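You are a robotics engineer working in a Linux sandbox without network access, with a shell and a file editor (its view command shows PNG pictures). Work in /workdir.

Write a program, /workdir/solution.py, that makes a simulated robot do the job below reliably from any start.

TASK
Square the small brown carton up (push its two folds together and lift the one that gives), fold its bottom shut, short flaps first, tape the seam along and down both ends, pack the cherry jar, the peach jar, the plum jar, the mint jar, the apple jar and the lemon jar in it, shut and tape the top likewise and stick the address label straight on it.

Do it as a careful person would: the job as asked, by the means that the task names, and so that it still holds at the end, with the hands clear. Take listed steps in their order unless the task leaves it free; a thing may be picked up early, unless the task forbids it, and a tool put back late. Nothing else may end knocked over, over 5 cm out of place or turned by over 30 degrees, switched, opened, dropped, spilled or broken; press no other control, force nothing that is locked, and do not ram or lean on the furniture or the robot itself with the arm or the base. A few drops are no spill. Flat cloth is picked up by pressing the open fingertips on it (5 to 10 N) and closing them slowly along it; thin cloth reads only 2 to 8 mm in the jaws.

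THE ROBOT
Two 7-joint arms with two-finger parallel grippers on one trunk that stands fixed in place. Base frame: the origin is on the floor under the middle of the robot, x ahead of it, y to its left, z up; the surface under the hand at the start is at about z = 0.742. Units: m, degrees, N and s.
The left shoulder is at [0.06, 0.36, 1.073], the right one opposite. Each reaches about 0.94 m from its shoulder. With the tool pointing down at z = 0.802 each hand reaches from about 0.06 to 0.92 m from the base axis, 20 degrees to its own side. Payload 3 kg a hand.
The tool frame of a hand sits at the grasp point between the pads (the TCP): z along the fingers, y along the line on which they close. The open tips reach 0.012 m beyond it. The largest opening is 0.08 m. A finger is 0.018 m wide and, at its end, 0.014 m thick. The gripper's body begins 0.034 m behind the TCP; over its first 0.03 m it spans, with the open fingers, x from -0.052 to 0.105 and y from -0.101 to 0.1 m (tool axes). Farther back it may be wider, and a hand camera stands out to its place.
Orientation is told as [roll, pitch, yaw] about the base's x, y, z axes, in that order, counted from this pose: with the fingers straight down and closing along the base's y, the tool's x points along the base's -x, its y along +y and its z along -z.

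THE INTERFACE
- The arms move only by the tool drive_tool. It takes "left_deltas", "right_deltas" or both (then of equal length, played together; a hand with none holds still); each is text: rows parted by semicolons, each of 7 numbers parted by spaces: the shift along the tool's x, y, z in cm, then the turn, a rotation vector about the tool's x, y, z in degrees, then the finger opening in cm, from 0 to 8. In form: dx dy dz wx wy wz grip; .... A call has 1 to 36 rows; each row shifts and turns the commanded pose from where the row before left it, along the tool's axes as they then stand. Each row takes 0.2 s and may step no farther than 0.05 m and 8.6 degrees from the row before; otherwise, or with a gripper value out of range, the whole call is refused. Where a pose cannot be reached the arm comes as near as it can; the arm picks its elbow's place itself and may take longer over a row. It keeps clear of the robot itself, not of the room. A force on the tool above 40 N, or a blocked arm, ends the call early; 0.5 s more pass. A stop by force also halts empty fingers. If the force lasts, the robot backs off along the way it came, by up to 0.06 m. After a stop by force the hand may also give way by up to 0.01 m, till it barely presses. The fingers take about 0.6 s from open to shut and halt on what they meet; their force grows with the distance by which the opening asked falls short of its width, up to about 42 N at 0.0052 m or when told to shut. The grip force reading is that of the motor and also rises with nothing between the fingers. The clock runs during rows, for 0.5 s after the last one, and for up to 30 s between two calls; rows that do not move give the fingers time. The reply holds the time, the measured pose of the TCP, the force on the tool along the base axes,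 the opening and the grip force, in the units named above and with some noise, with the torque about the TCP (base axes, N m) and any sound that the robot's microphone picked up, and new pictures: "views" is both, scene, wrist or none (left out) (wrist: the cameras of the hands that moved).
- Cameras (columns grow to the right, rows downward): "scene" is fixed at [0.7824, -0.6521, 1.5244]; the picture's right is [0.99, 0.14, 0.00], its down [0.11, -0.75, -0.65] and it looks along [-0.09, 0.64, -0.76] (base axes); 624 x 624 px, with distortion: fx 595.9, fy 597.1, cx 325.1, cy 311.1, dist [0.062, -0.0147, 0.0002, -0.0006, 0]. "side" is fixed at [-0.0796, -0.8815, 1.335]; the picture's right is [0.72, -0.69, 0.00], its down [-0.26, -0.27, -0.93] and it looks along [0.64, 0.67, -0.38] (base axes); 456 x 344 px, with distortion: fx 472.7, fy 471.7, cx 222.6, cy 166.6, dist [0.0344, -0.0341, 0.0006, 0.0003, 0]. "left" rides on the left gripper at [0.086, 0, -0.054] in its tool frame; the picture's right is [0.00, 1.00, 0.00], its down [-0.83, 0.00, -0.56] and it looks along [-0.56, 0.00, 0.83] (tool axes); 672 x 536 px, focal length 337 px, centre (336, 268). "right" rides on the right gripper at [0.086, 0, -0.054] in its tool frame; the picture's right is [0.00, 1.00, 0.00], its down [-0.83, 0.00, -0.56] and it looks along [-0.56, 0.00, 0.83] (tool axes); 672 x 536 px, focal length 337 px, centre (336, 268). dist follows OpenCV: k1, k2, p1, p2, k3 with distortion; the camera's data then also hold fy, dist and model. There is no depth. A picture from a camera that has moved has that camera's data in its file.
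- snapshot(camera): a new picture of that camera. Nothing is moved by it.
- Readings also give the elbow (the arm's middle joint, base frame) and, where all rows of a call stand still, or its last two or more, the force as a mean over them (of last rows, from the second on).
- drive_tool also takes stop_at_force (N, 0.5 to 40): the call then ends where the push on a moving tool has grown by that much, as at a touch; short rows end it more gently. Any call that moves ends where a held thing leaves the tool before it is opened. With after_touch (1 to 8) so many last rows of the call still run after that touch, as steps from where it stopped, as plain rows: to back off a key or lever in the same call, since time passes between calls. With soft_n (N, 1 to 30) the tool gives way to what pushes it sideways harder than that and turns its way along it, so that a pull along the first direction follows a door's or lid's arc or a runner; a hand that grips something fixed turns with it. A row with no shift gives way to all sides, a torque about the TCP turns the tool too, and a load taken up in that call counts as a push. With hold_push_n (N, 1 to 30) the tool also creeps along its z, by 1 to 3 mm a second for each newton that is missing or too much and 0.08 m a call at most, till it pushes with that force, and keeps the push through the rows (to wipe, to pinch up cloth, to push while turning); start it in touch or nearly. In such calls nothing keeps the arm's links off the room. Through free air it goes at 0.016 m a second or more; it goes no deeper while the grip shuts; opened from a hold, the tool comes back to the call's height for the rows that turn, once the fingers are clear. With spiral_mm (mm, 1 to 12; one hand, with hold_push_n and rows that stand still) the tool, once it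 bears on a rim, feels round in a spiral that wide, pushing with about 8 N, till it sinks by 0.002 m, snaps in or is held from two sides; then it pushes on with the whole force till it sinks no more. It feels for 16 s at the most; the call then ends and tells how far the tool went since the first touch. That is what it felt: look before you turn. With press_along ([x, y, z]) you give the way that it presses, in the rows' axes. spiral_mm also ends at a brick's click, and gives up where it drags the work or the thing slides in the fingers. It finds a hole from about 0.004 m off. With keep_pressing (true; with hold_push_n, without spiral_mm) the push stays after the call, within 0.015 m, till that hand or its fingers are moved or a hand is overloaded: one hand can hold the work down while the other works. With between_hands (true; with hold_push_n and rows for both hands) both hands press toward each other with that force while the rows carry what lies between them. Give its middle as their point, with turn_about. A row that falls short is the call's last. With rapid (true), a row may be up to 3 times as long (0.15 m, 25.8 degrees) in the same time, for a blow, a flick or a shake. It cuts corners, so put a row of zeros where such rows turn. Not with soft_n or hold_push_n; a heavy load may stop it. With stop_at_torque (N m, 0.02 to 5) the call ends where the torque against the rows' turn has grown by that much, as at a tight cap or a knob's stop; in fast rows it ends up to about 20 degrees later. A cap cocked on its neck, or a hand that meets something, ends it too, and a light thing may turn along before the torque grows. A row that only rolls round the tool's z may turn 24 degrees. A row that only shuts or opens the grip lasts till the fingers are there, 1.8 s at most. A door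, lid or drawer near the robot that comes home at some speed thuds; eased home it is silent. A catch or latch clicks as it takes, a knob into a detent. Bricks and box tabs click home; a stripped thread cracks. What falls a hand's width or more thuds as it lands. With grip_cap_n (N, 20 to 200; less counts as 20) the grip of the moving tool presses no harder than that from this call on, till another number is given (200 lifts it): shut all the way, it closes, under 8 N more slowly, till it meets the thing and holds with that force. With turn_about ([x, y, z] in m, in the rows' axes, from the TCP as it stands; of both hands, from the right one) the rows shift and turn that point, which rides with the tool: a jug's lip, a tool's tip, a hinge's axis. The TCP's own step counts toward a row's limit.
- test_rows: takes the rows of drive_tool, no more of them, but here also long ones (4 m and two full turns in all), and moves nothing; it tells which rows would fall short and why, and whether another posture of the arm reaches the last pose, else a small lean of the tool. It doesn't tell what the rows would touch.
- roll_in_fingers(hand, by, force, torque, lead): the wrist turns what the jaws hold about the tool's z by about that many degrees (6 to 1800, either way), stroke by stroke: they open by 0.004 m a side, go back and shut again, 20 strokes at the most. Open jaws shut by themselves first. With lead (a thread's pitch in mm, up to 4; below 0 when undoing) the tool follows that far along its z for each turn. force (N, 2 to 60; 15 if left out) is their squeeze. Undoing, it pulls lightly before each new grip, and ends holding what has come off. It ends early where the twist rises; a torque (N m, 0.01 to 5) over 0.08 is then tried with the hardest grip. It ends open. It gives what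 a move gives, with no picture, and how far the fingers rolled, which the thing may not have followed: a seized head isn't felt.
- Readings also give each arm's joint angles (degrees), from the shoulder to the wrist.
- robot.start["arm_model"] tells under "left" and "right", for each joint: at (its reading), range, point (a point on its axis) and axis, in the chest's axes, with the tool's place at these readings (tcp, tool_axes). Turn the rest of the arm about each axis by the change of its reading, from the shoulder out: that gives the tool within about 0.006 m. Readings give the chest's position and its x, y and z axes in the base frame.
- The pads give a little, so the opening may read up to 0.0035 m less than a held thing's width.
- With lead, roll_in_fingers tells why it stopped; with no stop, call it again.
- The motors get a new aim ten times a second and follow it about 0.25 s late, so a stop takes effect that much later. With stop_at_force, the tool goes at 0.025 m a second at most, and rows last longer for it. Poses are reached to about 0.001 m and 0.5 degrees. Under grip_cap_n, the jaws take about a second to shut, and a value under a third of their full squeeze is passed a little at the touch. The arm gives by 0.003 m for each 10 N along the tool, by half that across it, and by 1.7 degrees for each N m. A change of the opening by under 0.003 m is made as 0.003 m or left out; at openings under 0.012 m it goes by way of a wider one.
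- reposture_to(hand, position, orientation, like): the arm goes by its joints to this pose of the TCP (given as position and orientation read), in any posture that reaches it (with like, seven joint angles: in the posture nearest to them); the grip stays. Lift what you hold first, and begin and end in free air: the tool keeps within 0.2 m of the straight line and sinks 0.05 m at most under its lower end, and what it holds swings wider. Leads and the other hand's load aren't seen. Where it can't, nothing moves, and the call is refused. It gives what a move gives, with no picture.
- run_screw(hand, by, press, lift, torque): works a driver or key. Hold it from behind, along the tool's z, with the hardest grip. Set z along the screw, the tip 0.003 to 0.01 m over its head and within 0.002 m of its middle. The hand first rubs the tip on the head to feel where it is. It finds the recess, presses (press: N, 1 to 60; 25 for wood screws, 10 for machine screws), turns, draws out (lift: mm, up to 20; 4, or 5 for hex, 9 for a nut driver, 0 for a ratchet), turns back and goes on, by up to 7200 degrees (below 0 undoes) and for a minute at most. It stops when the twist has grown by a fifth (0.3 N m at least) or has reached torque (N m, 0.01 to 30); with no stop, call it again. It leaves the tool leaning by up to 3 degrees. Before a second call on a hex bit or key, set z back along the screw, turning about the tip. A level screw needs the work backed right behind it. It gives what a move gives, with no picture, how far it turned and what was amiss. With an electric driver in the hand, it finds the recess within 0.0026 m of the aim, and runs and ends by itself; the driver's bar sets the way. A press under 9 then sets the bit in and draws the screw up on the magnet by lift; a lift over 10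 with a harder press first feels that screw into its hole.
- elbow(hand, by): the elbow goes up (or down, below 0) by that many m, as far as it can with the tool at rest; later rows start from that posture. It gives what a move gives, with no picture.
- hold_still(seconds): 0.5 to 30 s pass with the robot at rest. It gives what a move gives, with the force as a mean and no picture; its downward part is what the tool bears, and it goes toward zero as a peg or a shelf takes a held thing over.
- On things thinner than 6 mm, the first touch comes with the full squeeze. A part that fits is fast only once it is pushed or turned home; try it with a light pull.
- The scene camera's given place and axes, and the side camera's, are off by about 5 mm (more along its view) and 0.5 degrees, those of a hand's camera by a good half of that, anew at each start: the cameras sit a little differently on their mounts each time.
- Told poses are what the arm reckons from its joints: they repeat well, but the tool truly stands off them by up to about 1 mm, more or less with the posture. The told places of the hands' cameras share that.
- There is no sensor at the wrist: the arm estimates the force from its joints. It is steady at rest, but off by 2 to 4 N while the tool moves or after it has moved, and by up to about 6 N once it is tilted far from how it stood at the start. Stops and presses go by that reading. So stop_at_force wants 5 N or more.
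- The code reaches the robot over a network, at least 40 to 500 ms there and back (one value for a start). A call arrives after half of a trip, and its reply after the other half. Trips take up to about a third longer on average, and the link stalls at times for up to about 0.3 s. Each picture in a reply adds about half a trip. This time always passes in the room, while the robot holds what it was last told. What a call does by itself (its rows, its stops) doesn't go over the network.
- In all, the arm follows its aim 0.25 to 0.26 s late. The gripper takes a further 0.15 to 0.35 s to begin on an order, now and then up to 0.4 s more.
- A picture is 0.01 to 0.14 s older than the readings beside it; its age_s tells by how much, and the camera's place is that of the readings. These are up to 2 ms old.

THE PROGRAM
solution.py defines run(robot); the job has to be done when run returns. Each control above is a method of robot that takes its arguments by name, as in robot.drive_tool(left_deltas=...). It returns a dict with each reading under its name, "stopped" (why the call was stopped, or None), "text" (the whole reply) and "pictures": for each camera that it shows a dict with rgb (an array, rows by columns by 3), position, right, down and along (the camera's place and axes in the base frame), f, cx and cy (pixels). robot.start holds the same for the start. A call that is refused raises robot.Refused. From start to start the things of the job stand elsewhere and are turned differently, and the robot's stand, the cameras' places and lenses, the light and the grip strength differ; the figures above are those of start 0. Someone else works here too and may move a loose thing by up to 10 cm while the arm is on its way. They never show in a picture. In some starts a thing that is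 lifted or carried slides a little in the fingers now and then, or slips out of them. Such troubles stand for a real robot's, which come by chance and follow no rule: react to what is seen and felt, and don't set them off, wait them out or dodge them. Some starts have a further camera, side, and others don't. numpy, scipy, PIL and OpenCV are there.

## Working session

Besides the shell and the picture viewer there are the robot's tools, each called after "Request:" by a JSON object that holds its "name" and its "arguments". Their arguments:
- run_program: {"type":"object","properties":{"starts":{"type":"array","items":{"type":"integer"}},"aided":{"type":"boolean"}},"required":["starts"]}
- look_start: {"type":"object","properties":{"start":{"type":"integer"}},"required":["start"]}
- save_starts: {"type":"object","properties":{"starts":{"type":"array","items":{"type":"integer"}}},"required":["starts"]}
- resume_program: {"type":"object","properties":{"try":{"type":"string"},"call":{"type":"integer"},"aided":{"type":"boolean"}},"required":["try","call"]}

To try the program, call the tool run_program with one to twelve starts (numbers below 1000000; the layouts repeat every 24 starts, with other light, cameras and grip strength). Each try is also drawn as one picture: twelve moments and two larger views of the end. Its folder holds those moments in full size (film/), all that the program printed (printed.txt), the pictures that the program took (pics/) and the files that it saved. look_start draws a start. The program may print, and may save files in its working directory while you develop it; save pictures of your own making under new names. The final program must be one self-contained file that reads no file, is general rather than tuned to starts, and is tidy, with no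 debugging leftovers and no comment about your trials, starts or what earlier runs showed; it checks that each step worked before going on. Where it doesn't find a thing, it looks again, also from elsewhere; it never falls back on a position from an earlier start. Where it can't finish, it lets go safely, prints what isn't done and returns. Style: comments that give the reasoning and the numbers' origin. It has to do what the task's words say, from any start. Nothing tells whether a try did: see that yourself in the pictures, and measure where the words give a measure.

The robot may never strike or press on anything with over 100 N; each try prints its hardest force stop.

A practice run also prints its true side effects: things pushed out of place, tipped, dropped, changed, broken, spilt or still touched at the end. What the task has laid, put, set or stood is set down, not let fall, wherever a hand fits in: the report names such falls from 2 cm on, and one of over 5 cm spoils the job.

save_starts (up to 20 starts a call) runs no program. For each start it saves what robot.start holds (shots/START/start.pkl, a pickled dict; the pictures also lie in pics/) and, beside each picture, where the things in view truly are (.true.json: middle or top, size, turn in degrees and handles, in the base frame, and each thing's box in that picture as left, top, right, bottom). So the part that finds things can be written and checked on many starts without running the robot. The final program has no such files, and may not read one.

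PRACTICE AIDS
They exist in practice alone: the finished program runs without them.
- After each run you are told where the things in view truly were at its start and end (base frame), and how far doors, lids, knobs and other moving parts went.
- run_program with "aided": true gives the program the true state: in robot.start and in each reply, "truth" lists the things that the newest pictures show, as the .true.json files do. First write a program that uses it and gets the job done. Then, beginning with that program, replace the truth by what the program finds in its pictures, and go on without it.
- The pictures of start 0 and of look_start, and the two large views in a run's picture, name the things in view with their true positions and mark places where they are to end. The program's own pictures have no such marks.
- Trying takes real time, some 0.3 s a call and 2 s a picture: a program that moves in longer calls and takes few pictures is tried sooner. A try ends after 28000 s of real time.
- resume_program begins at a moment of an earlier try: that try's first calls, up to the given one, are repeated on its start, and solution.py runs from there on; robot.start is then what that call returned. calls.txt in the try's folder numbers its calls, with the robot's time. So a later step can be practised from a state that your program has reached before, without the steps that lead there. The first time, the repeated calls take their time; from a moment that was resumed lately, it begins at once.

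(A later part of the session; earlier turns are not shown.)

Request:
{"name": "run_program", "arguments": {"starts": [211,212,213,214,215,216,217,218,219,220,221,222], "aided": true}}

```text
start 211: the program ran to its end; ended at 1158 s after 581 calls; force stops 0; side effects: none; picture: runs/116_start211/film.png
truly, at the start (base frame, m): small brown carton middle [0.659, 0.08, 0.744], turned -93.0 degrees; cherry jar middle [0.656, 0.253, 0.77], turned 75.0 degrees; small brown carton inside top [0.62, 0.082, 0.82], turned -93.0 degrees; peach jar middle [0.755, 0.27, 0.77], turned -137.0 degrees; plum jar middle [0.895, 0.249, 0.77], turned 172.0 degrees; mint jar middle [0.591, -0.202, 0.77], turned -74.0 degrees; apple jar middle [0.689, -0.201, 0.77], turned 47.0 degrees; lemon jar middle [0.779, -0.286, 0.77], turned -161.0 degrees; address label middle [0.892, -0.333, 0.817], turned -64.0 degrees; small brown carton left bottom flap middle [0.581, 0.114, 0.75], turned to 0.0 degrees (shut 90.0, open 0.0); small brown carton left wall middle [0.661, 0.11, 0.75], turned to 2.0 degrees (shut 90.0, open 0.0); small brown carton front bottom flap middle [0.576, 0.085, 0.744], turned to 0.0 degrees (shut 90.0, open 0.0); small brown carton left top flap middle [0.741, 0.105, 0.75], turned to 0.0 degrees (shut 90.0, open 0.0); small brown carton right bottom flap middle [0.569, -0.095, 0.746], turned to -0.0 degrees (shut 90.0, open 0.0); small brown carton back bottom flap middle [0.567, -0.065, 0.753], turned to 0.0 degrees (shut 90.0, open 0.0); small brown carton front top flap middle [0.743, 0.075, 0.744], turned to 0.0 degrees (shut 90.0, open 0.0)
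truly, at the end (base frame, m): small brown carton middle [0.641, -0.043, 0.789], turned -159.0 degrees; small brown carton inside top [0.614, 0.028, 0.75], turned -159.0 degrees; plum jar middle [0.643, 0.095, 0.777], turned -136.0 degrees; mint jar middle [0.663, 0.033, 0.777], turned -108.0 degrees; apple jar middle [0.584, -0.034, 0.777], turned -169.0 degrees; lemon jar middle [0.562, 0.027, 0.777], turned 32.0 degrees; address label middle [0.623, -0.003, 0.837], turned -68.0 degrees; small brown carton back top flap middle [0.599, 0.064, 0.835], turned to 90.2 degrees (shut 90.0, open 0.0); small brown carton back wall middle [0.585, 0.1, 0.789], turned to 90.7 degrees (shut 90.0, open 0.0); small brown carton left top flap middle [0.677, 0.052, 0.831], turned to 89.8 degrees (shut 90.0, open 0.0); small brown carton right top flap middle [0.549, 0.004, 0.831], turned to 89.8 degrees (shut 90.0, open 0.0); red tape gun middle [0.807, 0.428, 0.771], turned -12.0 degrees; small brown carton front top flap middle [0.628, -0.008, 0.835], turned to 90.2 degrees (shut 90.0, open 0.0); small brown carton right wall middle [0.513, -0.01, 0.789], turned to 89.3 degrees (shut 90.0, open 0.0)
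truly, parts that move: small brown carton left bottom flap turns from 90 (shut) to 0 (open) degrees: 0 at the start, 0 to 109.4 on the way, 89.7 at the end; small brown carton left wall turns from 90 (shut) to 0 (open) degrees: 2 at the start, 2 to 135 on the way, 89.3 at the end; small brown carton front bottom flap turns from 90 (shut) to 0 (open) degrees: 0 at the start, -148.4 to 90.3 on the way, 90 at the end; small brown carton left top flap turns from 90 (shut) to 0 (open) degrees: 0 at the start, -1.3 to 103.1 on the way, 89.8 at the end; small brown carton right bottom flap turns from 90 (shut) to 0 (open) degrees: -0 at the start, -0 to 109 on the way, 89.7 at the end; small brown carton back bottom flap turns from 90 (shut) to 0 (open) degrees: 0 at the start, -149.9 to 90.3 on the way, 90 at the end; small brown carton front top flap turns from 90 (shut) to 0 (open) degrees: 0 at the start, -147.9 to 90.3 on the way, 90.2 at the end; small brown carton right top flap turns from 90 (shut) to 0 (open) degrees: -0 at the start, -0 to 103.7 on the way, 89.8 at the end

start 212: the program ran to its end; ended at 974 s after 539 calls; force stops 0; side effects: none; picture: runs/116_start212/film.png
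truly, at the start (base frame, m): cherry jar middle [0.628, 0.261, 0.77], turned 161.0 degrees; small brown carton inside top [0.679, 0.086, 0.82], turned -97.0 degrees; peach jar middle [0.729, 0.295, 0.77], turned -90.0 degrees; plum jar middle [0.823, 0.292, 0.77], turned -84.0 degrees; mint jar middle [0.674, -0.364, 0.77], turned 160.0 degrees; apple jar middle [0.633, -0.207, 0.77], turned 70.0 degrees; lemon jar middle [0.755, -0.215, 0.77], turned -62.0 degrees; address label middle [0.757, -0.335, 0.817], turned -90.0 degrees; small brown carton right bottom flap middle [0.618, -0.088, 0.746], turned to -0.0 degrees (shut 90.0, open 0.0); small brown carton back bottom flap middle [0.618, -0.058, 0.753], turned to 0.0 degrees (shut 90.0, open 0.0); small brown carton right wall middle [0.697, -0.098, 0.746], turned to 2.0 degrees (shut 90.0, open 0.0); small brown carton back wall middle [0.701, -0.068, 0.753], turned to 178.0 degrees (shut 90.0, open 0.0); small brown carton left bottom flap middle [0.643, 0.121, 0.75], turned to 0.0 degrees (shut 90.0, open 0.0); label feeder middle [0.783, -0.335, 0.779], turned -90.0 degrees; small brown carton front bottom flap middle [0.636, 0.091, 0.744], turned to 0.0 degrees (shut 90.0, open 0.0); small brown carton right top flap middle [0.777, -0.107, 0.746], turned to -0.0 degrees (shut 90.0, open 0.0)
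truly, at the end (base frame, m): small brown carton middle [0.635, -0.047, 0.789], turned -160.0 degrees; cherry jar middle [0.616, -0.001, 0.773], turned -167.0 degrees; small brown carton inside top [0.609, 0.026, 0.75], turned -160.0 degrees; peach jar middle [0.597, 0.05, 0.773], turned -152.0 degrees; mint jar middle [0.659, 0.027, 0.777], turned -179.0 degrees; apple jar middle [0.577, -0.038, 0.777], turned -126.0 degrees; lemon jar middle [0.555, 0.023, 0.777], turned 89.0 degrees; address label middle [0.622, -0.006, 0.837], turned -70.0 degrees; small brown carton back top flap middle [0.596, 0.062, 0.835], turned to 90.2 degrees (shut 90.0, open 0.0); small brown carton back wall middle [0.583, 0.098, 0.789], turned to 90.4 degrees (shut 90.0, open 0.0); label feeder middle [0.783, -0.335, 0.779], turned -90.0 degrees; red tape gun middle [0.77, 0.444, 0.771], turned -2.0 degrees; small brown carton left top flap middle [0.674, 0.048, 0.831], turned to 89.9 degrees (shut 90.0, open 0.0); small brown carton front top flap middle [0.622, -0.011, 0.835], turned to 90.2 degrees (shut 90.0, open 0.0); small brown carton right top flap middle [0.544, 0.003, 0.831], turned to 89.9 degrees (shut 90.0, open 0.0); small brown carton right wall middle [0.508, -0.01, 0.789], turned to 89.6 degrees (shut 90.0, open 0.0)
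truly, parts that move: small brown carton right bottom flap turns from 90 (shut) to 0 (open) degrees: -0 at the start, -0 to 109.8 on the way, 89.7 at the end; small brown carton back bottom flap turns from 90 (shut) to 0 (open) degrees: 0 at the start, -150.5 to 90.3 on the way, 90 at the end; small brown carton right wall turns from 90 (shut) to 0 (open) degrees: 2 at the start, 2 to 135 on the way, 89.6 at the end; small brown carton back wall turns from 90 (shut) to 0 (open) degrees: 178 at the start, 45 to 178 on the way, 90.4 at the end; small brown carton left bottom flap turns from 90 (shut) to 0 (open) degrees: 0 at the start, 0 to 109.3 on the way, 89.7 at the end; small brown carton front bottom flap turns from 90 (shut) to 0 (open) degrees: 0 at the start, -147.7 to 90.3 on the way, 90 at the end; small brown carton right top flap turns from 90 (shut) to 0 (open) degrees: -0 at the start, -0 to 104 on the way, 89.9 at the end; small brown carton left wall turns from 90 (shut) to 0 (open) degrees: 2 at the start, 2 to 135 on the way, 89.6 at the end

start 213: the program ran to its end; ended at 1196 s after 575 calls; force stops 0; side effects: none; picture: runs/116_start213/film.png
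truly, at the start (base frame, m): small brown carton middle [0.71, 0.195, 0.744], turned -90.0 degrees; cherry jar middle [0.625, 0.345, 0.77], turned -127.0 degrees; small brown carton inside top [0.67, 0.195, 0.82], turned -90.0 degrees; peach jar middle [0.727, 0.365, 0.77], turned -98.0 degrees; plum jar middle [0.809, 0.365, 0.77], turned -91.0 degrees; mint jar middle [0.622, -0.149, 0.77], turned 130.0 degrees; apple jar middle [0.613, -0.232, 0.77], turned 102.0 degrees; lemon jar middle [0.731, -0.11, 0.77], turned 94.0 degrees; address label middle [0.76, -0.245, 0.817], turned -90.0 degrees; small brown carton left bottom flap middle [0.63, 0.225, 0.75], turned to 0.0 degrees (shut 90.0, open 0.0); small brown carton front bottom flap middle [0.626, 0.195, 0.744], turned to 0.0 degrees (shut 90.0, open 0.0); small brown carton left wall middle [0.71, 0.225, 0.75], turned to 2.0 degrees (shut 90.0, open 0.0); label feeder middle [0.786, -0.245, 0.779], turned -90.0 degrees; small brown carton right bottom flap middle [0.63, 0.015, 0.746], turned to -0.0 degrees (shut 90.0, open 0.0); small brown carton left top flap middle [0.79, 0.225, 0.75], turned to 0.0 degrees (shut 90.0, open 0.0); small brown carton back bottom flap middle [0.626, 0.045, 0.753], turned to 0.0 degrees (shut 90.0, open 0.0)
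truly, at the end (base frame, m): small brown carton middle [0.637, -0.037, 0.789], turned -160.0 degrees; cherry jar middle [0.619, 0.009, 0.773], turned 136.0 degrees; small brown carton inside top [0.611, 0.035, 0.75], turned -160.0 degrees; peach jar middle [0.599, 0.06, 0.773], turned -136.0 degrees; plum jar middle [0.639, 0.099, 0.777], turned -74.0 degrees; mint jar middle [0.66, 0.037, 0.777], turned 84.0 degrees; apple jar middle [0.578, -0.028, 0.777], turned -171.0 degrees; lemon jar middle [0.558, 0.034, 0.777], turned -11.0 degrees; address label middle [0.624, 0.005, 0.837], turned -70.0 degrees; label feeder middle [0.786, -0.245, 0.779], turned -90.0 degrees; red tape gun middle [0.761, 0.496, 0.771], turned 9.0 degrees; small brown carton back wall middle [0.584, 0.107, 0.789], turned to 90.5 degrees (shut 90.0, open 0.0); small brown carton back top flap middle [0.597, 0.071, 0.835], turned to 90.1 degrees (shut 90.0, open 0.0); small brown carton front top flap middle [0.624, -0.001, 0.835], turned to 90.2 degrees (shut 90.0, open 0.0); small brown carton right top flap middle [0.546, 0.012, 0.831], turned to 89.8 degrees (shut 90.0, open 0.0); small brown carton right wall middle [0.51, -0.001, 0.789], turned to 89.5 degrees (shut 90.0, open 0.0)
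truly, parts that move: small brown carton left bottom flap turns from 90 (shut) to 0 (open) degrees: 0 at the start, 0 to 110 on the way, 89.7 at the end; small brown carton front bottom flap turns from 90 (shut) to 0 (open) degrees: 0 at the start, -149.6 to 90.3 on the way, 90 at the end; small brown carton left wall turns from 90 (shut) to 0 (open) degrees: 2 at the start, 2 to 135 on the way, 89.5 at the end; small brown carton right bottom flap turns from 90 (shut) to 0 (open) degrees: -0 at the start, -0 to 108.9 on the way, 89.7 at the end; small brown carton left top flap turns from 90 (shut) to 0 (open) degrees: 0 at the start, -1.2 to 102.6 on the way, 89.8 at the end; small brown carton back bottom flap turns from 90 (shut) to 0 (open) degrees: 0 at the start, -149.1 to 90.3 on the way, 90 at the end; small brown carton right wall turns from 90 (shut) to 0 (open) degrees: 2 at the start, 2 to 135 on the way, 89.5 at the end; small brown carton right top flap turns from 90 (shut) to 0 (open) degrees: -0 at the start, -0 to 103.2 on the way, 89.8 at the end

start 214: the program ran to its end; ended at 1108 s after 576 calls; force stops 0; side effects: none; picture: runs/116_start214/film.png
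truly, at the start (base frame, m): small brown carton middle [0.717, 0.096, 0.744], turned -91.0 degrees; cherry jar middle [0.606, 0.252, 0.77], turned -53.0 degrees; small brown carton inside top [0.677, 0.097, 0.82], turned -91.0 degrees; peach jar middle [0.68, 0.243, 0.77], turned -95.0 degrees; plum jar middle [0.764, 0.249, 0.77], turned 76.0 degrees; mint jar middle [0.665, -0.329, 0.77], turned -163.0 degrees; apple jar middle [0.703, -0.209, 0.77], turned -83.0 degrees; lemon jar middle [0.633, -0.226, 0.77], turned -171.0 degrees; address label middle [0.841, -0.286, 0.817], turned -96.0 degrees; small brown carton left bottom flap middle [0.638, 0.128, 0.75], turned to 0.0 degrees (shut 90.0, open 0.0); small brown carton right bottom flap middle [0.634, -0.082, 0.746], turned to -0.0 degrees (shut 90.0, open 0.0); small brown carton back bottom flap middle [0.63, -0.052, 0.753], turned to 0.0 degrees (shut 90.0, open 0.0); red tape gun middle [0.762, 0.412, 0.771], turned -12.0 degrees; small brown carton front bottom flap middle [0.633, 0.098, 0.744], turned to 0.0 degrees (shut 90.0, open 0.0); small brown carton left wall middle [0.718, 0.127, 0.75], turned to 2.0 degrees (shut 90.0, open 0.0); small brown carton right wall middle [0.714, -0.084, 0.746], turned to 2.0 degrees (shut 90.0, open 0.0)
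truly, at the end (base frame, m): small brown carton middle [0.642, -0.045, 0.789], turned -159.0 degrees; cherry jar middle [0.624, 0.002, 0.773], turned -22.0 degrees; small brown carton inside top [0.615, 0.027, 0.75], turned -159.0 degrees; peach jar middle [0.605, 0.052, 0.773], turned -153.0 degrees; plum jar middle [0.642, 0.091, 0.777], turned 145.0 degrees; mint jar middle [0.665, 0.03, 0.777], turned -146.0 degrees; apple jar middle [0.584, -0.036, 0.777], turned 100.0 degrees; lemon jar middle [0.562, 0.025, 0.777], turned 62.0 degrees; address label middle [0.627, -0.004, 0.837], turned -69.0 degrees; small brown carton back top flap middle [0.601, 0.063, 0.835], turned to 90.2 degrees (shut 90.0, open 0.0); small brown carton back wall middle [0.588, 0.099, 0.789], turned to 90.2 degrees (shut 90.0, open 0.0); red tape gun middle [0.77, 0.407, 0.771], turned -13.0 degrees; small brown carton left top flap middle [0.679, 0.051, 0.831], turned to 89.8 degrees (shut 90.0, open 0.0); small brown carton right top flap middle [0.551, 0.003, 0.831], turned to 89.8 degrees (shut 90.0, open 0.0); small brown carton front top flap middle [0.629, -0.009, 0.835], turned to 90.2 degrees (shut 90.0, open 0.0); small brown carton right wall middle [0.515, -0.011, 0.789], turned to 89.8 degrees (shut 90.0, open 0.0)
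truly, parts that move: small brown carton left bottom flap turns from 90 (shut) to 0 (open) degrees: 0 at the start, 0 to 109.4 on the way, 89.7 at the end; small brown carton right bottom flap turns from 90 (shut) to 0 (open) degrees: -0 at the start, -0 to 109.6 on the way, 89.7 at the end; small brown carton back bottom flap turns from 90 (shut) to 0 (open) degrees: 0 at the start, -149.9 to 90.3 on the way, 90 at the end; small brown carton front bottom flap turns from 90 (shut) to 0 (open) degrees: 0 at the start, -148.3 to 90.3 on the way, 90 at the end; small brown carton left wall turns from 90 (shut) to 0 (open) degrees: 2 at the start, 2 to 135 on the way, 89.8 at the end; small brown carton right wall turns from 90 (shut) to 0 (open) degrees: 2 at the start, 2 to 135 on the way, 89.8 at the end; small brown carton left top flap turns from 90 (shut) to 0 (open) degrees: 0 at the start, -1 to 102.9 on the way, 89.8 at the end; small brown carton front top flap turns from 90 (shut) to 0 (open) degrees: 0 at the start, -148.7 to 90.3 on the way, 90.2 at the end

start 215: the program ran to its end; ended at 1081 s after 553 calls; force stops 0; side effects: none; picture: runs/116_start215/film.png
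truly, at the start (base frame, m): small brown carton middle [0.71, 0.095, 0.744], turned -90.0 degrees; cherry jar middle [0.607, 0.237, 0.77], turned -176.0 degrees; small brown carton inside top [0.67, 0.095, 0.82], turned -90.0 degrees; peach jar middle [0.727, 0.265, 0.77], turned -98.0 degrees; plum jar middle [0.809, 0.265, 0.77], turned -91.0 degrees; mint jar middle [0.635, -0.288, 0.77], turned -60.0 degrees; apple jar middle [0.727, -0.23, 0.77], turned -77.0 degrees; lemon jar middle [0.809, -0.23, 0.77], turned -100.0 degrees; address label middle [0.76, -0.345, 0.817], turned -90.0 degrees; label feeder middle [0.786, -0.345, 0.779], turned -90.0 degrees; small brown carton left bottom flap middle [0.63, 0.125, 0.75], turned to 0.0 degrees (shut 90.0, open 0.0); small brown carton front bottom flap middle [0.626, 0.095, 0.744], turned to 0.0 degrees (shut 90.0, open 0.0); small brown carton right bottom flap middle [0.63, -0.085, 0.746], turned to -0.0 degrees (shut 90.0, open 0.0); small brown carton left wall middle [0.71, 0.125, 0.75], turned to 2.0 degrees (shut 90.0, open 0.0); small brown carton right wall middle [0.71, -0.086, 0.746], turned to 2.0 degrees (shut 90.0, open 0.0); small brown carton back bottom flap middle [0.626, -0.055, 0.753], turned to 0.0 degrees (shut 90.0, open 0.0)
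truly, at the end (base frame, m): small brown carton middle [0.633, -0.048, 0.789], turned -161.0 degrees; cherry jar middle [0.615, -0.001, 0.773], turned -164.0 degrees; small brown carton inside top [0.608, 0.024, 0.75], turned -161.0 degrees; peach jar middle [0.596, 0.05, 0.773], turned -120.0 degrees; plum jar middle [0.635, 0.089, 0.777], turned -59.0 degrees; mint jar middle [0.659, 0.028, 0.777], turned -40.0 degrees; apple jar middle [0.574, -0.037, 0.777], turned 122.0 degrees; lemon jar middle [0.554, 0.024, 0.777], turned 45.0 degrees; address label middle [0.619, -0.007, 0.837], turned -71.0 degrees; small brown carton back top flap middle [0.595, 0.061, 0.835], turned to 90.2 degrees (shut 90.0, open 0.0); small brown carton back wall middle [0.583, 0.097, 0.789], turned to 90.1 degrees (shut 90.0, open 0.0); label feeder middle [0.786, -0.345, 0.779], turned -90.0 degrees; red tape gun middle [0.771, 0.398, 0.771], turned 9.0 degrees; small brown carton left top flap middle [0.673, 0.047, 0.831], turned to 89.8 degrees (shut 90.0, open 0.0); small brown carton front top flap middle [0.621, -0.012, 0.835], turned to 90.2 degrees (shut 90.0, open 0.0); small brown carton right top flap middle [0.543, 0.002, 0.831], turned to 89.8 degrees (shut 90.0, open 0.0)
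truly, parts that move: small brown carton left bottom flap turns from 90 (shut) to 0 (open) degrees: 0 at the start, 0 to 108.5 on the way, 89.7 at the end; small brown carton front bottom flap turns from 90 (shut) to 0 (open) degrees: 0 at the start, -148.8 to 90.3 on the way, 90 at the end; small brown carton right bottom flap turns from 90 (shut) to 0 (open) degrees: -0 at the start, -0 to 108.8 on the way, 89.7 at the end; small brown carton left wall turns from 90 (shut) to 0 (open) degrees: 2 at the start, 2 to 135 on the way, 89.9 at the end; small brown carton right wall turns from 90 (shut) to 0 (open) degrees: 2 at the start, 2 to 135 on the way, 89.9 at the end; small brown carton back bottom flap turns from 90 (shut) to 0 (open) degrees: 0 at the start, -149.8 to 90.3 on the way, 90 at the end; small brown carton left top flap turns from 90 (shut) to 0 (open) degrees: 0 at the start, -1.3 to 102.2 on the way, 89.8 at the end; small brown carton front top flap turns from 90 (shut) to 0 (open) degrees: 0 at the start, -148.1 to 90.3 on the way, 90.2 at the end

start 216: the program ran to its end; ended at 1222 s after 617 calls; force stops 0; side effects: none; picture: runs/116_start216/film.png
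truly, at the start (base frame, m): small brown carton middle [0.71, 0.045, 0.744], turned -90.0 degrees; cherry jar middle [0.645, 0.215, 0.77], turned -105.0 degrees; small brown carton inside top [0.67, 0.045, 0.82], turned -90.0 degrees; peach jar middle [0.736, 0.18, 0.77], turned -87.0 degrees; plum jar middle [0.809, 0.215, 0.77], turned -91.0 degrees; mint jar middle [0.636, -0.4, 0.77], turned -87.0 degrees; apple jar middle [0.667, -0.257, 0.77], turned -166.0 degrees; lemon jar middle [0.897, -0.303, 0.77], turned -11.0 degrees; address label middle [0.76, -0.395, 0.817], turned -90.0 degrees; small brown carton right bottom flap middle [0.63, -0.135, 0.746], turned to -0.0 degrees (shut 90.0, open 0.0); small brown carton back bottom flap middle [0.626, -0.105, 0.753], turned to 0.0 degrees (shut 90.0, open 0.0); small brown carton right wall middle [0.71, -0.136, 0.746], turned to 2.0 degrees (shut 90.0, open 0.0); small brown carton back wall middle [0.71, -0.105, 0.753], turned to 178.0 degrees (shut 90.0, open 0.0); label feeder middle [0.786, -0.395, 0.779], turned -90.0 degrees; small brown carton right top flap middle [0.79, -0.135, 0.746], turned to -0.0 degrees (shut 90.0, open 0.0); small brown carton left bottom flap middle [0.63, 0.075, 0.75], turned to 0.0 degrees (shut 90.0, open 0.0)
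truly, at the end (base frame, m): small brown carton middle [0.642, -0.044, 0.789], turned -159.0 degrees; cherry jar middle [0.622, 0.001, 0.773], turned -89.0 degrees; small brown carton inside top [0.614, 0.027, 0.75], turned -159.0 degrees; peach jar middle [0.601, 0.052, 0.773], turned -94.0 degrees; plum jar middle [0.639, 0.087, 0.777], turned 22.0 degrees; mint jar middle [0.663, 0.028, 0.777], turned -61.0 degrees; lemon jar middle [0.561, 0.02, 0.777], turned -83.0 degrees; address label middle [0.63, -0.004, 0.837], turned -69.0 degrees; small brown carton back top flap middle [0.599, 0.063, 0.835], turned to 90.1 degrees (shut 90.0, open 0.0); small brown carton back wall middle [0.586, 0.099, 0.789], turned to 90.4 degrees (shut 90.0, open 0.0); small brown carton left top flap middle [0.678, 0.052, 0.831], turned to 89.8 degrees (shut 90.0, open 0.0); label feeder middle [0.786, -0.395, 0.779], turned -90.0 degrees; small brown carton right top flap middle [0.549, 0.003, 0.831], turned to 89.8 degrees (shut 90.0, open 0.0); red tape gun middle [0.763, 0.346, 0.771], turned 9.0 degrees; small brown carton front top flap middle [0.628, -0.009, 0.835], turned to 90.1 degrees (shut 90.0, open 0.0); small brown carton back bottom flap middle [0.599, 0.063, 0.744], turned to 90.0 degrees (shut 90.0, open 0.0)
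truly, parts that move: small brown carton right bottom flap turns from 90 (shut) to 0 (open) degrees: -0 at the start, -0 to 109.9 on the way, 89.7 at the end; small brown carton back bottom flap turns from 90 (shut) to 0 (open) degrees: 0 at the start, -149.3 to 90.3 on the way, 90 at the end; small brown carton right wall turns from 90 (shut) to 0 (open) degrees: 2 at the start, 2 to 135 on the way, 89.6 at the end; small brown carton back wall turns from 90 (shut) to 0 (open) degrees: 178 at the start, 45 to 178 on the way, 90.4 at the end; small brown carton right top flap turns from 90 (shut) to 0 (open) degrees: -0 at the start, -0 to 103.6 on the way, 89.8 at the end; small brown carton left bottom flap turns from 90 (shut) to 0 (open) degrees: 0 at the start, 0 to 109.2 on the way, 89.7 at the end; small brown carton left wall turns from 90 (shut) to 0 (open) degrees: 2 at the start, 2 to 135 on the way, 89.6 at the end; small brown carton left top flap turns from 90 (shut) to 0 (open) degrees: 0 at the start, -0.9 to 102.5 on the way, 89.8 at the end

start 217: the program ran to its end; ended at 1043 s after 586 calls; force stops 1, the hardest at 40 N; side effects: none; picture: runs/116_start217/film.png
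truly, at the start (base frame, m): small brown carton middle [0.642, 0.169, 0.744], turned -77.0 degrees; cherry jar middle [0.625, 0.363, 0.77], turned -122.0 degrees; small brown carton inside top [0.603, 0.16, 0.82], turned -77.0 degrees; peach jar middle [0.72, 0.382, 0.77], turned -5.0 degrees; plum jar middle [0.796, 0.363, 0.77], turned 80.0 degrees; mint jar middle [0.663, -0.207, 0.77], turned -48.0 degrees; apple jar middle [0.765, -0.108, 0.77], turned 106.0 degrees; lemon jar middle [0.9, -0.147, 0.77], turned 32.0 degrees; address label middle [0.76, -0.245, 0.817], turned -90.0 degrees; small brown carton left bottom flap middle [0.557, 0.18, 0.75], turned to 0.0 degrees (shut 90.0, open 0.0); small brown carton left wall middle [0.635, 0.199, 0.75], turned to 2.0 degrees (shut 90.0, open 0.0); small brown carton right bottom flap middle [0.606, -0.024, 0.746], turned to -0.0 degrees (shut 90.0, open 0.0); small brown carton left top flap middle [0.713, 0.217, 0.75], turned to 0.0 degrees (shut 90.0, open 0.0); small brown carton front bottom flap middle [0.56, 0.15, 0.744], turned to 0.0 degrees (shut 90.0, open 0.0); small brown carton back bottom flap middle [0.595, 0.004, 0.753], turned to 0.0 degrees (shut 90.0, open 0.0); label feeder middle [0.786, -0.245, 0.779], turned -90.0 degrees
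truly, at the end (base frame, m): small brown carton middle [0.641, -0.035, 0.789], turned -160.0 degrees; cherry jar middle [0.62, 0.01, 0.773], turned 178.0 degrees; small brown carton inside top [0.614, 0.037, 0.75], turned -160.0 degrees; mint jar middle [0.662, 0.039, 0.777], turned -170.0 degrees; apple jar middle [0.582, -0.028, 0.777], turned -63.0 degrees; lemon jar middle [0.557, 0.032, 0.777], turned -49.0 degrees; address label middle [0.628, 0.005, 0.837], turned -70.0 degrees; label feeder middle [0.786, -0.245, 0.779], turned -90.0 degrees; small brown carton back wall middle [0.587, 0.108, 0.789], turned to 90.4 degrees (shut 90.0, open 0.0); small brown carton back top flap middle [0.6, 0.073, 0.835], turned to 90.2 degrees (shut 90.0, open 0.0); small brown carton right top flap middle [0.549, 0.013, 0.831], turned to 89.9 degrees (shut 90.0, open 0.0); small brown carton front top flap middle [0.628, 0.0, 0.835], turned to 90.2 degrees (shut 90.0, open 0.0); red tape gun middle [0.805, 0.509, 0.771], turned 6.0 degrees; small brown carton right wall middle [0.514, -0.001, 0.789], turned to 89.6 degrees (shut 90.0, open 0.0)
truly, parts that move: small brown carton left bottom flap turns from 90 (shut) to 0 (open) degrees: 0 at the start, 0 to 108.2 on the way, 89.7 at the end; small brown carton left wall turns from 90 (shut) to 0 (open) degrees: 2 at the start, 2 to 135 on the way, 89.6 at the end; small brown carton right bottom flap turns from 90 (shut) to 0 (open) degrees: -0 at the start, -0 to 109.8 on the way, 89.7 at the end; small brown carton left top flap turns from 90 (shut) to 0 (open) degrees: 0 at the start, -1.2 to 102.9 on the way, 89.9 at the end; small brown carton front bottom flap turns from 90 (shut) to 0 (open) degrees: 0 at the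 start, -147.8 to 90.3 on the way, 90 at the end; small brown carton back bottom flap turns from 90 (shut) to 0 (open) degrees: 0 at the start, -149.7 to 90.3 on the way, 90 at the end; small brown carton front top flap turns from 90 (shut) to 0 (open) degrees: 0 at the start, -148.1 to 90.3 on the way, 90.2 at the end; small brown carton right wall turns from 90 (shut) to 0 (open) degrees: 2 at the start, 2 to 135 on the way, 89.6 at the end

start 218: the program ran to its end; ended at 983 s after 522 calls; force stops 0; side effects: none; picture: runs/116_start218/film.png
truly, at the start (base frame, m): cherry jar middle [0.597, 0.316, 0.77], turned 15.0 degrees; small brown carton inside top [0.604, 0.107, 0.82], turned -89.0 degrees; peach jar middle [0.686, 0.281, 0.77], turned -89.0 degrees; plum jar middle [0.786, 0.285, 0.77], turned -80.0 degrees; mint jar middle [0.66, -0.287, 0.77], turned -102.0 degrees; apple jar middle [0.563, -0.225, 0.77], turned 66.0 degrees; lemon jar middle [0.804, -0.217, 0.77], turned -120.0 degrees; address label middle [0.769, -0.335, 0.817], turned -98.0 degrees; small brown carton left bottom flap middle [0.563, 0.136, 0.75], turned to 0.0 degrees (shut 90.0, open 0.0); small brown carton left wall middle [0.643, 0.138, 0.75], turned to 2.0 degrees (shut 90.0, open 0.0); small brown carton right bottom flap middle [0.567, -0.074, 0.746], turned to -0.0 degrees (shut 90.0, open 0.0); small brown carton back bottom flap middle [0.563, -0.044, 0.753], turned to 0.0 degrees (shut 90.0, open 0.0); small brown carton front bottom flap middle [0.56, 0.106, 0.744], turned to 0.0 degrees (shut 90.0, open 0.0); small brown carton left top flap middle [0.723, 0.139, 0.75], turned to 0.0 degrees (shut 90.0, open 0.0); small brown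 carton right wall middle [0.647, -0.073, 0.746], turned to 2.0 degrees (shut 90.0, open 0.0); small brown carton back wall middle [0.646, -0.042, 0.753], turned to 178.0 degrees (shut 90.0, open 0.0)
truly, at the end (base frame, m): small brown carton middle [0.641, -0.043, 0.789], turned -159.0 degrees; cherry jar middle [0.626, 0.004, 0.773], turned -46.0 degrees; small brown carton inside top [0.613, 0.028, 0.75], turned -159.0 degrees; peach jar middle [0.606, 0.054, 0.773], turned -110.0 degrees; mint jar middle [0.666, 0.033, 0.777], turned -88.0 degrees; apple jar middle [0.586, -0.035, 0.777], turned -123.0 degrees; lemon jar middle [0.565, 0.028, 0.777], turned 40.0 degrees; address label middle [0.624, -0.003, 0.837], turned -68.0 degrees; small brown carton back top flap middle [0.599, 0.064, 0.835], turned to 90.2 degrees (shut 90.0, open 0.0); small brown carton back wall middle [0.585, 0.1, 0.789], turned to 90.1 degrees (shut 90.0, open 0.0); label feeder middle [0.795, -0.339, 0.779], turned -98.0 degrees; small brown carton left top flap middle [0.677, 0.053, 0.831], turned to 89.9 degrees (shut 90.0, open 0.0); small brown carton right top flap middle [0.549, 0.003, 0.831], turned to 89.9 degrees (shut 90.0, open 0.0); small brown carton front top flap middle [0.627, -0.008, 0.835], turned to 90.2 degrees (shut 90.0, open 0.0); red tape gun middle [0.815, 0.432, 0.771], turned -1.0 degrees; small brown carton right wall middle [0.513, -0.01, 0.789], turned to 89.9 degrees (shut 90.0, open 0.0)
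truly, parts that move: small brown carton left bottom flap turns from 90 (shut) to 0 (open) degrees: 0 at the start, 0 to 109.5 on the way, 89.7 at the end; small brown carton left wall turns from 90 (shut) to 0 (open) degrees: 2 at the start, 2 to 135 on the way, 89.9 at the end; small brown carton right bottom flap turns from 90 (shut) to 0 (open) degrees: -0 at the start, -0 to 109.8 on the way, 89.7 at the end; small brown carton back bottom flap turns from 90 (shut) to 0 (open) degrees: 0 at the start, -148.4 to 90.3 on the way, 90 at the end; small brown carton front bottom flap turns from 90 (shut) to 0 (open) degrees: 0 at the start, -150.1 to 90.3 on the way, 90 at the end; small brown carton left top flap turns from 90 (shut) to 0 (open) degrees: 0 at the start, -1.1 to 102.7 on the way, 89.9 at the end; small brown carton right wall turns from 90 (shut) to 0 (open) degrees: 2 at the start, 2 to 135 on the way, 89.9 at the end; small brown carton back wall turns from 90 (shut) to 0 (open) degrees: 178 at the start, 45 to 178 on the way, 90.1 at the end

start 219: the program ran to its end; ended at 1113 s after 564 calls; force stops 0; side effects: none; picture: runs/116_start219/film.png
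truly, at the start (base frame, m): small brown carton middle [0.699, 0.082, 0.744], turned -97.0 degrees; cherry jar middle [0.6, 0.291, 0.77], turned -119.0 degrees; small brown carton inside top [0.659, 0.087, 0.82], turned -97.0 degrees; peach jar middle [0.722, 0.243, 0.77], turned -94.0 degrees; plum jar middle [0.849, 0.288, 0.77], turned -115.0 degrees; mint jar middle [0.641, -0.232, 0.77], turned 66.0 degrees; apple jar middle [0.932, -0.306, 0.77], turned -37.0 degrees; lemon jar middle [0.775, -0.238, 0.77], turned 177.0 degrees; address label middle [0.731, -0.343, 0.817], turned -95.0 degrees; small brown carton right bottom flap middle [0.596, -0.086, 0.746], turned to -0.0 degrees (shut 90.0, open 0.0); small brown carton back bottom flap middle [0.596, -0.056, 0.753], turned to 0.0 degrees (shut 90.0, open 0.0); small brown carton back wall middle [0.679, -0.067, 0.753], turned to 178.0 degrees (shut 90.0, open 0.0); small brown carton left bottom flap middle [0.623, 0.122, 0.75], turned to 0.0 degrees (shut 90.0, open 0.0); small brown carton front bottom flap middle [0.616, 0.093, 0.744], turned to 0.0 degrees (shut 90.0, open 0.0); small brown carton back top flap middle [0.763, -0.077, 0.753], turned to 0.0 degrees (shut 90.0, open 0.0); small brown carton left wall middle [0.703, 0.112, 0.75], turned to 2.0 degrees (shut 90.0, open 0.0)
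truly, at the end (base frame, m): small brown carton middle [0.641, -0.042, 0.789], turned -159.0 degrees; cherry jar middle [0.625, 0.005, 0.773], turned -103.0 degrees; small brown carton inside top [0.614, 0.03, 0.75], turned -159.0 degrees; plum jar middle [0.642, 0.095, 0.777], turned -85.0 degrees; mint jar middle [0.666, 0.034, 0.777], turned 67.0 degrees; apple jar middle [0.584, -0.034, 0.777], turned -82.0 degrees; lemon jar middle [0.564, 0.028, 0.777], turned -42.0 degrees; address label middle [0.629, -0.002, 0.837], turned -69.0 degrees; label feeder middle [0.757, -0.346, 0.779], turned -95.0 degrees; small brown carton back top flap middle [0.6, 0.066, 0.835], turned to 90.2 degrees (shut 90.0, open 0.0); small brown carton back wall middle [0.587, 0.101, 0.789], turned to 90.3 degrees (shut 90.0, open 0.0); small brown carton left top flap middle [0.679, 0.054, 0.831], turned to 89.8 degrees (shut 90.0, open 0.0); small brown carton right top flap middle [0.55, 0.006, 0.831], turned to 89.8 degrees (shut 90.0, open 0.0); small brown carton front top flap middle [0.628, -0.006, 0.835], turned to 90.2 degrees (shut 90.0, open 0.0)
truly, parts that move: small brown carton right bottom flap turns from 90 (shut) to 0 (open) degrees: -0 at the start, -0 to 109.3 on the way, 89.7 at the end; small brown carton back bottom flap turns from 90 (shut) to 0 (open) degrees: 0 at the start, -150 to 90.3 on the way, 90 at the end; small brown carton back wall turns from 90 (shut) to 0 (open) degrees: 178 at the start, 45 to 178 on the way, 90.3 at the end; small brown carton left bottom flap turns from 90 (shut) to 0 (open) degrees: 0 at the start, 0 to 109.5 on the way, 89.7 at the end; small brown carton front bottom flap turns from 90 (shut) to 0 (open) degrees: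 0 at the start, -148 to 90.3 on the way, 90 at the end; small brown carton back top flap turns from 90 (shut) to 0 (open) degrees: 0 at the start, -149.3 to 90.3 on the way, 90.2 at the end; small brown carton left wall turns from 90 (shut) to 0 (open) degrees: 2 at the start, 2 to 135 on the way, 89.7 at the end; small brown carton left top flap turns from 90 (shut) to 0 (open) degrees: 0 at the start, -1.3 to 102.6 on the way, 89.8 at the end

start 220: the program ran to its end; ended at 1091 s after 579 calls; force stops 0; side effects: none; picture: runs/116_start220/film.png
truly, at the start (base frame, m): small brown carton middle [0.721, 0.116, 0.744], turned -90.0 degrees; cherry jar middle [0.621, 0.315, 0.77], turned 120.0 degrees; small brown carton inside top [0.682, 0.116, 0.82], turned -90.0 degrees; peach jar middle [0.725, 0.323, 0.77], turned -114.0 degrees; plum jar middle [0.802, 0.328, 0.77], turned -101.0 degrees; mint jar middle [0.758, -0.18, 0.77], turned -51.0 degrees; apple jar middle [0.653, -0.295, 0.77], turned 51.0 degrees; lemon jar middle [0.601, -0.168, 0.77], turned -74.0 degrees; address label middle [0.873, -0.242, 0.817], turned -92.0 degrees; small brown carton right bottom flap middle [0.643, -0.065, 0.746], turned to -0.0 degrees (shut 90.0, open 0.0); small brown carton right wall middle [0.723, -0.064, 0.746], turned to 2.0 degrees (shut 90.0, open 0.0); small brown carton back bottom flap middle [0.639, -0.035, 0.753], turned to 0.0 degrees (shut 90.0, open 0.0); small brown carton back wall middle [0.722, -0.034, 0.753], turned to 178.0 degrees (shut 90.0, open 0.0); small brown carton right top flap middle [0.802, -0.064, 0.746], turned to -0.0 degrees (shut 90.0, open 0.0); small brown carton back top flap middle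 [0.806, -0.033, 0.753], turned to 0.0 degrees (shut 90.0, open 0.0); small brown carton left bottom flap middle [0.641, 0.145, 0.75], turned to 0.0 degrees (shut 90.0, open 0.0)
truly, at the end (base frame, m): small brown carton middle [0.655, -0.045, 0.789], turned -157.0 degrees; cherry jar middle [0.636, 0.002, 0.773], turned 134.0 degrees; peach jar middle [0.614, 0.051, 0.773], turned -138.0 degrees; plum jar middle [0.651, 0.092, 0.777], turned -78.0 degrees; mint jar middle [0.675, 0.031, 0.777], turned -34.0 degrees; address label middle [0.639, -0.007, 0.837], turned -67.0 degrees; small brown carton back wall middle [0.594, 0.096, 0.789], turned to 90.3 degrees (shut 90.0, open 0.0); small brown carton back top flap middle [0.609, 0.061, 0.835], turned to 90.2 degrees (shut 90.0, open 0.0); small brown carton right top flap middle [0.561, -0.002, 0.831], turned to 89.8 degrees (shut 90.0, open 0.0); small brown carton front top flap middle [0.64, -0.01, 0.835], turned to 90.2 degrees (shut 90.0, open 0.0); small brown carton right wall middle [0.526, -0.017, 0.789], turned to 89.7 degrees (shut 90.0, open 0.0); red tape gun middle [0.823, 0.459, 0.771], turned -11.0 degrees
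truly, parts that move: small brown carton right bottom flap turns from 90 (shut) to 0 (open) degrees: -0 at the start, -0 to 109.4 on the way, 89.7 at the end; small brown carton right wall turns from 90 (shut) to 0 (open) degrees: 2 at the start, 2 to 135 on the way, 89.7 at the end; small brown carton back bottom flap turns from 90 (shut) to 0 (open) degrees: 0 at the start, -148.2 to 90.3 on the way, 90 at the end; small brown carton back wall turns from 90 (shut) to 0 (open) degrees: 178 at the start, 45 to 178 on the way, 90.3 at the end; small brown carton right top flap turns from 90 (shut) to 0 (open) degrees: -0 at the start, -0 to 102.6 on the way, 89.8 at the end; small brown carton back top flap turns from 90 (shut) to 0 (open) degrees: 0 at the start, -149.3 to 90.3 on the way, 90.2 at the end; small brown carton left bottom flap turns from 90 (shut) to 0 (open) degrees: 0 at the start, 0 to 109.3 on the way, 89.7 at the end; small brown carton left wall turns from 90 (shut) to 0 (open) degrees: 2 at the start, 2 to 135 on the way, 89.7 at the end

start 221: the program ran to its end; ended at 1017 s after 570 calls; force stops 0; side effects: none; picture: runs/116_start221/film.png
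truly, at the start (base frame, m): small brown carton middle [0.67, 0.028, 0.744], turned -77.0 degrees; cherry jar middle [0.715, 0.182, 0.77], turned 10.0 degrees; small brown carton inside top [0.632, 0.019, 0.82], turned -77.0 degrees; peach jar middle [0.63, 0.229, 0.77], turned 66.0 degrees; plum jar middle [0.86, 0.209, 0.77], turned -73.0 degrees; mint jar middle [0.627, -0.344, 0.77], turned -48.0 degrees; apple jar middle [0.711, -0.26, 0.77], turned -56.0 degrees; lemon jar middle [0.79, -0.292, 0.77], turned -173.0 degrees; address label middle [0.783, -0.394, 0.817], turned -91.0 degrees; small brown carton right bottom flap middle [0.631, -0.166, 0.746], turned to -0.0 degrees (shut 90.0, open 0.0); small brown carton back bottom flap middle [0.621, -0.137, 0.753], turned to 0.0 degrees (shut 90.0, open 0.0); small brown carton left wall middle [0.664, 0.057, 0.75], turned to 2.0 degrees (shut 90.0, open 0.0); small brown carton left bottom flap middle [0.586, 0.04, 0.75], turned to 0.0 degrees (shut 90.0, open 0.0); label feeder middle [0.809, -0.394, 0.779], turned -91.0 degrees; small brown carton left top flap middle [0.742, 0.074, 0.75], turned to 0.0 degrees (shut 90.0, open 0.0); small brown carton right wall middle [0.71, -0.148, 0.746], turned to 2.0 degrees (shut 90.0, open 0.0)
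truly, at the end (base frame, m): small brown carton middle [0.635, -0.048, 0.789], turned -160.0 degrees; cherry jar middle [0.618, 0.001, 0.773], turned -5.0 degrees; small brown carton inside top [0.609, 0.024, 0.75], turned -160.0 degrees; peach jar middle [0.599, 0.052, 0.773], turned 48.0 degrees; mint jar middle [0.662, 0.03, 0.777], turned -30.0 degrees; apple jar middle [0.578, -0.037, 0.777], turned 146.0 degrees; lemon jar middle [0.557, 0.024, 0.777], turned -54.0 degrees; address label middle [0.623, -0.008, 0.837], turned -70.0 degrees; small brown carton back top flap middle [0.595, 0.061, 0.835], turned to 90.2 degrees (shut 90.0, open 0.0); small brown carton back wall middle [0.582, 0.097, 0.789], turned to 90.1 degrees (shut 90.0, open 0.0); small brown carton left top flap middle [0.673, 0.048, 0.831], turned to 89.8 degrees (shut 90.0, open 0.0); small brown carton right top flap middle [0.544, 0.001, 0.831], turned to 89.8 degrees (shut 90.0, open 0.0); label feeder middle [0.809, -0.394, 0.779], turned -91.0 degrees; small brown carton front top flap middle [0.622, -0.012, 0.835], turned to 90.2 degrees (shut 90.0, open 0.0); small brown carton back bottom flap middle [0.595, 0.061, 0.744], turned to 90.0 degrees (shut 90.0, open 0.0); small brown carton left wall middle [0.709, 0.061, 0.789], turned to 89.9 degrees (shut 90.0, open 0.0)
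truly, parts that move: small brown carton right bottom flap turns from 90 (shut) to 0 (open) degrees: -0 at the start, -0 to 108.8 on the way, 89.7 at the end; small brown carton back bottom flap turns from 90 (shut) to 0 (open) degrees: 0 at the start, -148.8 to 90.3 on the way, 90 at the end; small brown carton left wall turns from 90 (shut) to 0 (open) degrees: 2 at the start, 2 to 135 on the way, 89.9 at the end; small brown carton left bottom flap turns from 90 (shut) to 0 (open) degrees: 0 at the start, 0 to 108.9 on the way, 89.7 at the end; small brown carton left top flap turns from 90 (shut) to 0 (open) degrees: 0 at the start, -1.3 to 104.4 on the way, 89.8 at the end; small brown carton right wall turns from 90 (shut) to 0 (open) degrees: 2 at the start, 2 to 135 on the way, 89.9 at the end; small brown carton front top flap turns from 90 (shut) to 0 (open) degrees: 0 at the start, -148.1 to 90.3 on the way, 90.2 at the end; small brown carton front bottom flap turns from 90 (shut) to 0 (open) degrees: 0 at the start, -149.5 to 90.3 on the way, 90 at the end

start 222: the program ran to its end; ended at 1148 s after 547 calls; force stops 0; side effects: none; picture: runs/116_start222/film.png
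truly, at the start (base frame, m): small brown carton middle [0.641, 0.176, 0.744], turned -75.0 degrees; cherry jar middle [0.636, 0.385, 0.77], turned -150.0 degrees; small brown carton inside top [0.603, 0.166, 0.82], turned -75.0 degrees; peach jar middle [0.712, 0.369, 0.77], turned 165.0 degrees; plum jar middle [0.844, 0.391, 0.77], turned -76.0 degrees; mint jar middle [0.88, -0.159, 0.77], turned 85.0 degrees; apple jar middle [0.773, -0.122, 0.77], turned -103.0 degrees; lemon jar middle [0.632, -0.213, 0.77], turned -64.0 degrees; address label middle [0.737, -0.235, 0.817], turned -83.0 degrees; label feeder middle [0.762, -0.232, 0.779], turned -83.0 degrees; small brown carton right bottom flap middle [0.61, -0.018, 0.746], turned to -0.0 degrees (shut 90.0, open 0.0); small brown carton back bottom flap middle [0.598, 0.01, 0.753], turned to 0.0 degrees (shut 90.0, open 0.0); small brown carton right wall middle [0.687, 0.002, 0.746], turned to 2.0 degrees (shut 90.0, open 0.0); small brown carton left wall middle [0.633, 0.205, 0.75], turned to 2.0 degrees (shut 90.0, open 0.0); small brown carton back wall middle [0.679, 0.031, 0.753], turned to 178.0 degrees (shut 90.0, open 0.0); small brown carton left bottom flap middle [0.556, 0.185, 0.75], turned to 0.0 degrees (shut 90.0, open 0.0)
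truly, at the end (base frame, m): small brown carton middle [0.638, -0.023, 0.789], turned -160.0 degrees; cherry jar middle [0.619, 0.025, 0.773], turned 179.0 degrees; small brown carton inside top [0.611, 0.049, 0.75], turned -160.0 degrees; peach jar middle [0.6, 0.075, 0.773], turned 134.0 degrees; plum jar middle [0.639, 0.113, 0.777], turned -58.0 degrees; mint jar middle [0.661, 0.053, 0.777], turned 121.0 degrees; apple jar middle [0.582, -0.014, 0.777], turned -55.0 degrees; lemon jar middle [0.558, 0.047, 0.777], turned 160.0 degrees; address label middle [0.623, 0.016, 0.837], turned -69.0 degrees; label feeder middle [0.762, -0.232, 0.779], turned -83.0 degrees; small brown carton back wall middle [0.582, 0.12, 0.789], turned to 90.9 degrees (shut 90.0, open 0.0); small brown carton back top flap middle [0.595, 0.085, 0.835], turned to 90.1 degrees (shut 90.0, open 0.0); red tape gun middle [0.782, 0.548, 0.771], turned 8.0 degrees; small brown carton front top flap middle [0.625, 0.013, 0.835], turned to 90.1 degrees (shut 90.0, open 0.0); small brown carton right top flap middle [0.545, 0.025, 0.831], turned to 89.8 degrees (shut 90.0, open 0.0); small brown carton left top flap middle [0.675, 0.072, 0.831], turned to 89.8 degrees (shut 90.0, open 0.0)
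truly, parts that move: small brown carton right bottom flap turns from 90 (shut) to 0 (open) degrees: -0 at the start, -0 to 109.1 on the way, 89.7 at the end; small brown carton back bottom flap turns from 90 (shut) to 0 (open) degrees: 0 at the start, -149.6 to 90.3 on the way, 90 at the end; small brown carton right wall turns from 90 (shut) to 0 (open) degrees: 2 at the start, 2 to 135 on the way, 89.1 at the end; small brown carton left wall turns from 90 (shut) to 0 (open) degrees: 2 at the start, 2 to 135 on the way, 89.1 at the end; small brown carton back wall turns from 90 (shut) to 0 (open) degrees: 178 at the start, 45 to 178 on the way, 90.9 at the end; small brown carton left bottom flap turns from 90 (shut) to 0 (open) degrees: 0 at the start, 0 to 108.6 on the way, 89.7 at the end; small brown carton left top flap turns from 90 (shut) to 0 (open) degrees: 0 at the start, -1.3 to 102.6 on the way, 89.8 at the end; small brown carton front top flap turns from 90 (shut) to 0 (open) degrees: 0 at the start, -148.5 to 90.3 on the way, 90.1 at the end
```

```bash
cd /workdir; ./L -s 116 "TROUBLE|CRASH|END|STOP" | cut -c1-60,130-330
```

```text
# 116_start211
== END OK t 1157
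# 116_start212
== END OK t 973
# 116_start213
== END OK t 1196
# 116_start214
== END OK t 1108
# 116_start215
== END OK t 1081
# 116_start216
== END OK t 1221
# 116_start217
== END OK t 1043
# 116_start218
== END OK t 982
# 116_start219
== END OK t 1112
# 116_start220
== END OK t 1090
# 116_start221
== END OK t 1017
# 116_start222
== END OK t 1148
```

```bash
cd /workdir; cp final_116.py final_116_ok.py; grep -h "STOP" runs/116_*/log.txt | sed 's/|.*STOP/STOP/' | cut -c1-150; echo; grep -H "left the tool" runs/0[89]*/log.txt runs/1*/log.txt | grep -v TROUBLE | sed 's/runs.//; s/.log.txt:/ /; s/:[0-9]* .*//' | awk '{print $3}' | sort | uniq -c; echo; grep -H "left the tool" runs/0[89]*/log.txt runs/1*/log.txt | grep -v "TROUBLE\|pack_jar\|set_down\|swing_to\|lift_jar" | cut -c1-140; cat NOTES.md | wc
```

```text
399 pack_jar:1836  STOP stopped in row 3 (right hand): the held thing left the tool; the commanded pose is now the measured one
322 pack_jar:1836  STOP stopped in row 3 (left hand): the held thing left the tool; the commanded pose is now the measured one
335 pack_jar:1836  STOP stopped in row 1 (left hand): the held thing left the tool; the commanded pose is now the measured one
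378 pack_jar:1836  STOP stopped in row 3 (left hand): the held thing left the tool; the commanded pose is now the measured one
206 grip_gun:1567  STOP stopped in row 1 (left hand): the force on the tool passed its limit at 40 N (the readings are from after the stop); the comma
465 carry_gun:1586  STOP stopped in row 6 (left hand): the held thing left the tool; the commanded pose is now the measured one
54 lift_jar:1316  STOP stopped in row 4 (left hand): the held thing left the tool; the commanded pose is now the measured one

      2 carry_gun
      1 cherry
      2 fetch_gun
      4 lift_jar
      1 mint
     12 pack_jar
      1 put_gun_back
      1 set_aside
      2 set_down
      4 take_jar
      1 |l
      1 |r

runs/081_start101/log.txt:453 fetch_gun:1401 RP |l 0.766,0.316,1.004 lag 146.0,41.3,-96.2 F -1,-0,2 g0.0/27 q-0,28,5,92,-6,52,-167 STOP stop
runs/081_start101/log.txt:472 fetch_gun:1400  |l 0.739,0.286,0.907 lag -0.0,0.0,-52.8 F 1,1,-1 g0.0/27 q7,29,0,109,-15,28,-144 K0 ROL 0.0,0.
runs/083_start112/log.txt:305 take_jar:1151  |l 0.753,0.377,0.822 lag 0.4,0.1,-0.4 F 1,0,-0 g26.6/0 q-1,44,-0,92,0,45,-0 STOP stopped in row
runs/083_start114/log.txt:83 set_aside:1175  |r 0.887,-0.179,0.888 lag -0.4,-0.4,-3.8 F 0,-2,0 g0.0/23 q14,62,-1,55,-10,46,29 STOP stopped i
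runs/083_start115/log.txt:371 take_jar:1151  |r 0.589,-0.368,0.822 lag 0.1,-0.5,0.2 F 0,2,-2 g35.1/0 q8,22,-8,135,8,19,-5 STOP stopped in ro
runs/083_start116/log.txt:298 take_jar:1151  |l 0.824,0.292,0.822 lag -0.1,-0.4,0.3 F -1,-1,-0 g34.6/0 q16,56,-16,72,17,49,-8 STOP stopped i
runs/086_start116/log.txt:22   |l 0.629,0.261,0.904 lag -0.3,0.0,-27.7 F -0,-0,0 g0.0/22 q4,18,6,121,-3,41,2 STOP stopped in row 4 (left han
runs/086_start116/log.txt:skip cherry stopped in row 4 (left hand): the held thing left the tool; the commanded pose is now the measured one
runs/086_start2/log.txt:68   |r 0.658,-0.287,0.903 lag -1.0,0.1,-28.7 F -0,-0,-1 g3.4/0 q4,22,3,116,-2,43,1 STOP stopped in row 4 (right han
runs/086_start2/log.txt:skip mint stopped in row 4 (right hand): the held thing left the tool; the commanded pose is now the measured one
runs/102_start147/log.txt:54 take_jar:1261  |l 0.722,0.244,0.811 lag 0.5,0.3,0.7 F -2,1,3 g35.9/0 q6,42,4,98,-4,41,3 STOP stopped in row 4 (
runs/103_start168/log.txt:503 put_gun_back:1564  |l 0.726,0.321,0.801 lag 2.3,0.1,21.4 F 1,1,1 g0.0/0 q-4,39,6,111,-27,14,-146 K16 ROL 1.9,-
runs/106_start183/log.txt:504 carry_gun:1558  |l 0.763,0.377,0.961 lag -0.3,0.7,0.5 F -1,-2,-0 g0.0/22 q-5,26,5,104,-10,33,-162 K0 ROL -0.2,
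runs/116_start217/log.txt:465 carry_gun:1586  |l 0.764,0.487,0.959 lag -0.0,0.5,-1.5 F -1,2,1 g0.0/32 q-25,29,16,101,-11,34,-178 K0 ROL 0.2,
     73    1849   10701
```

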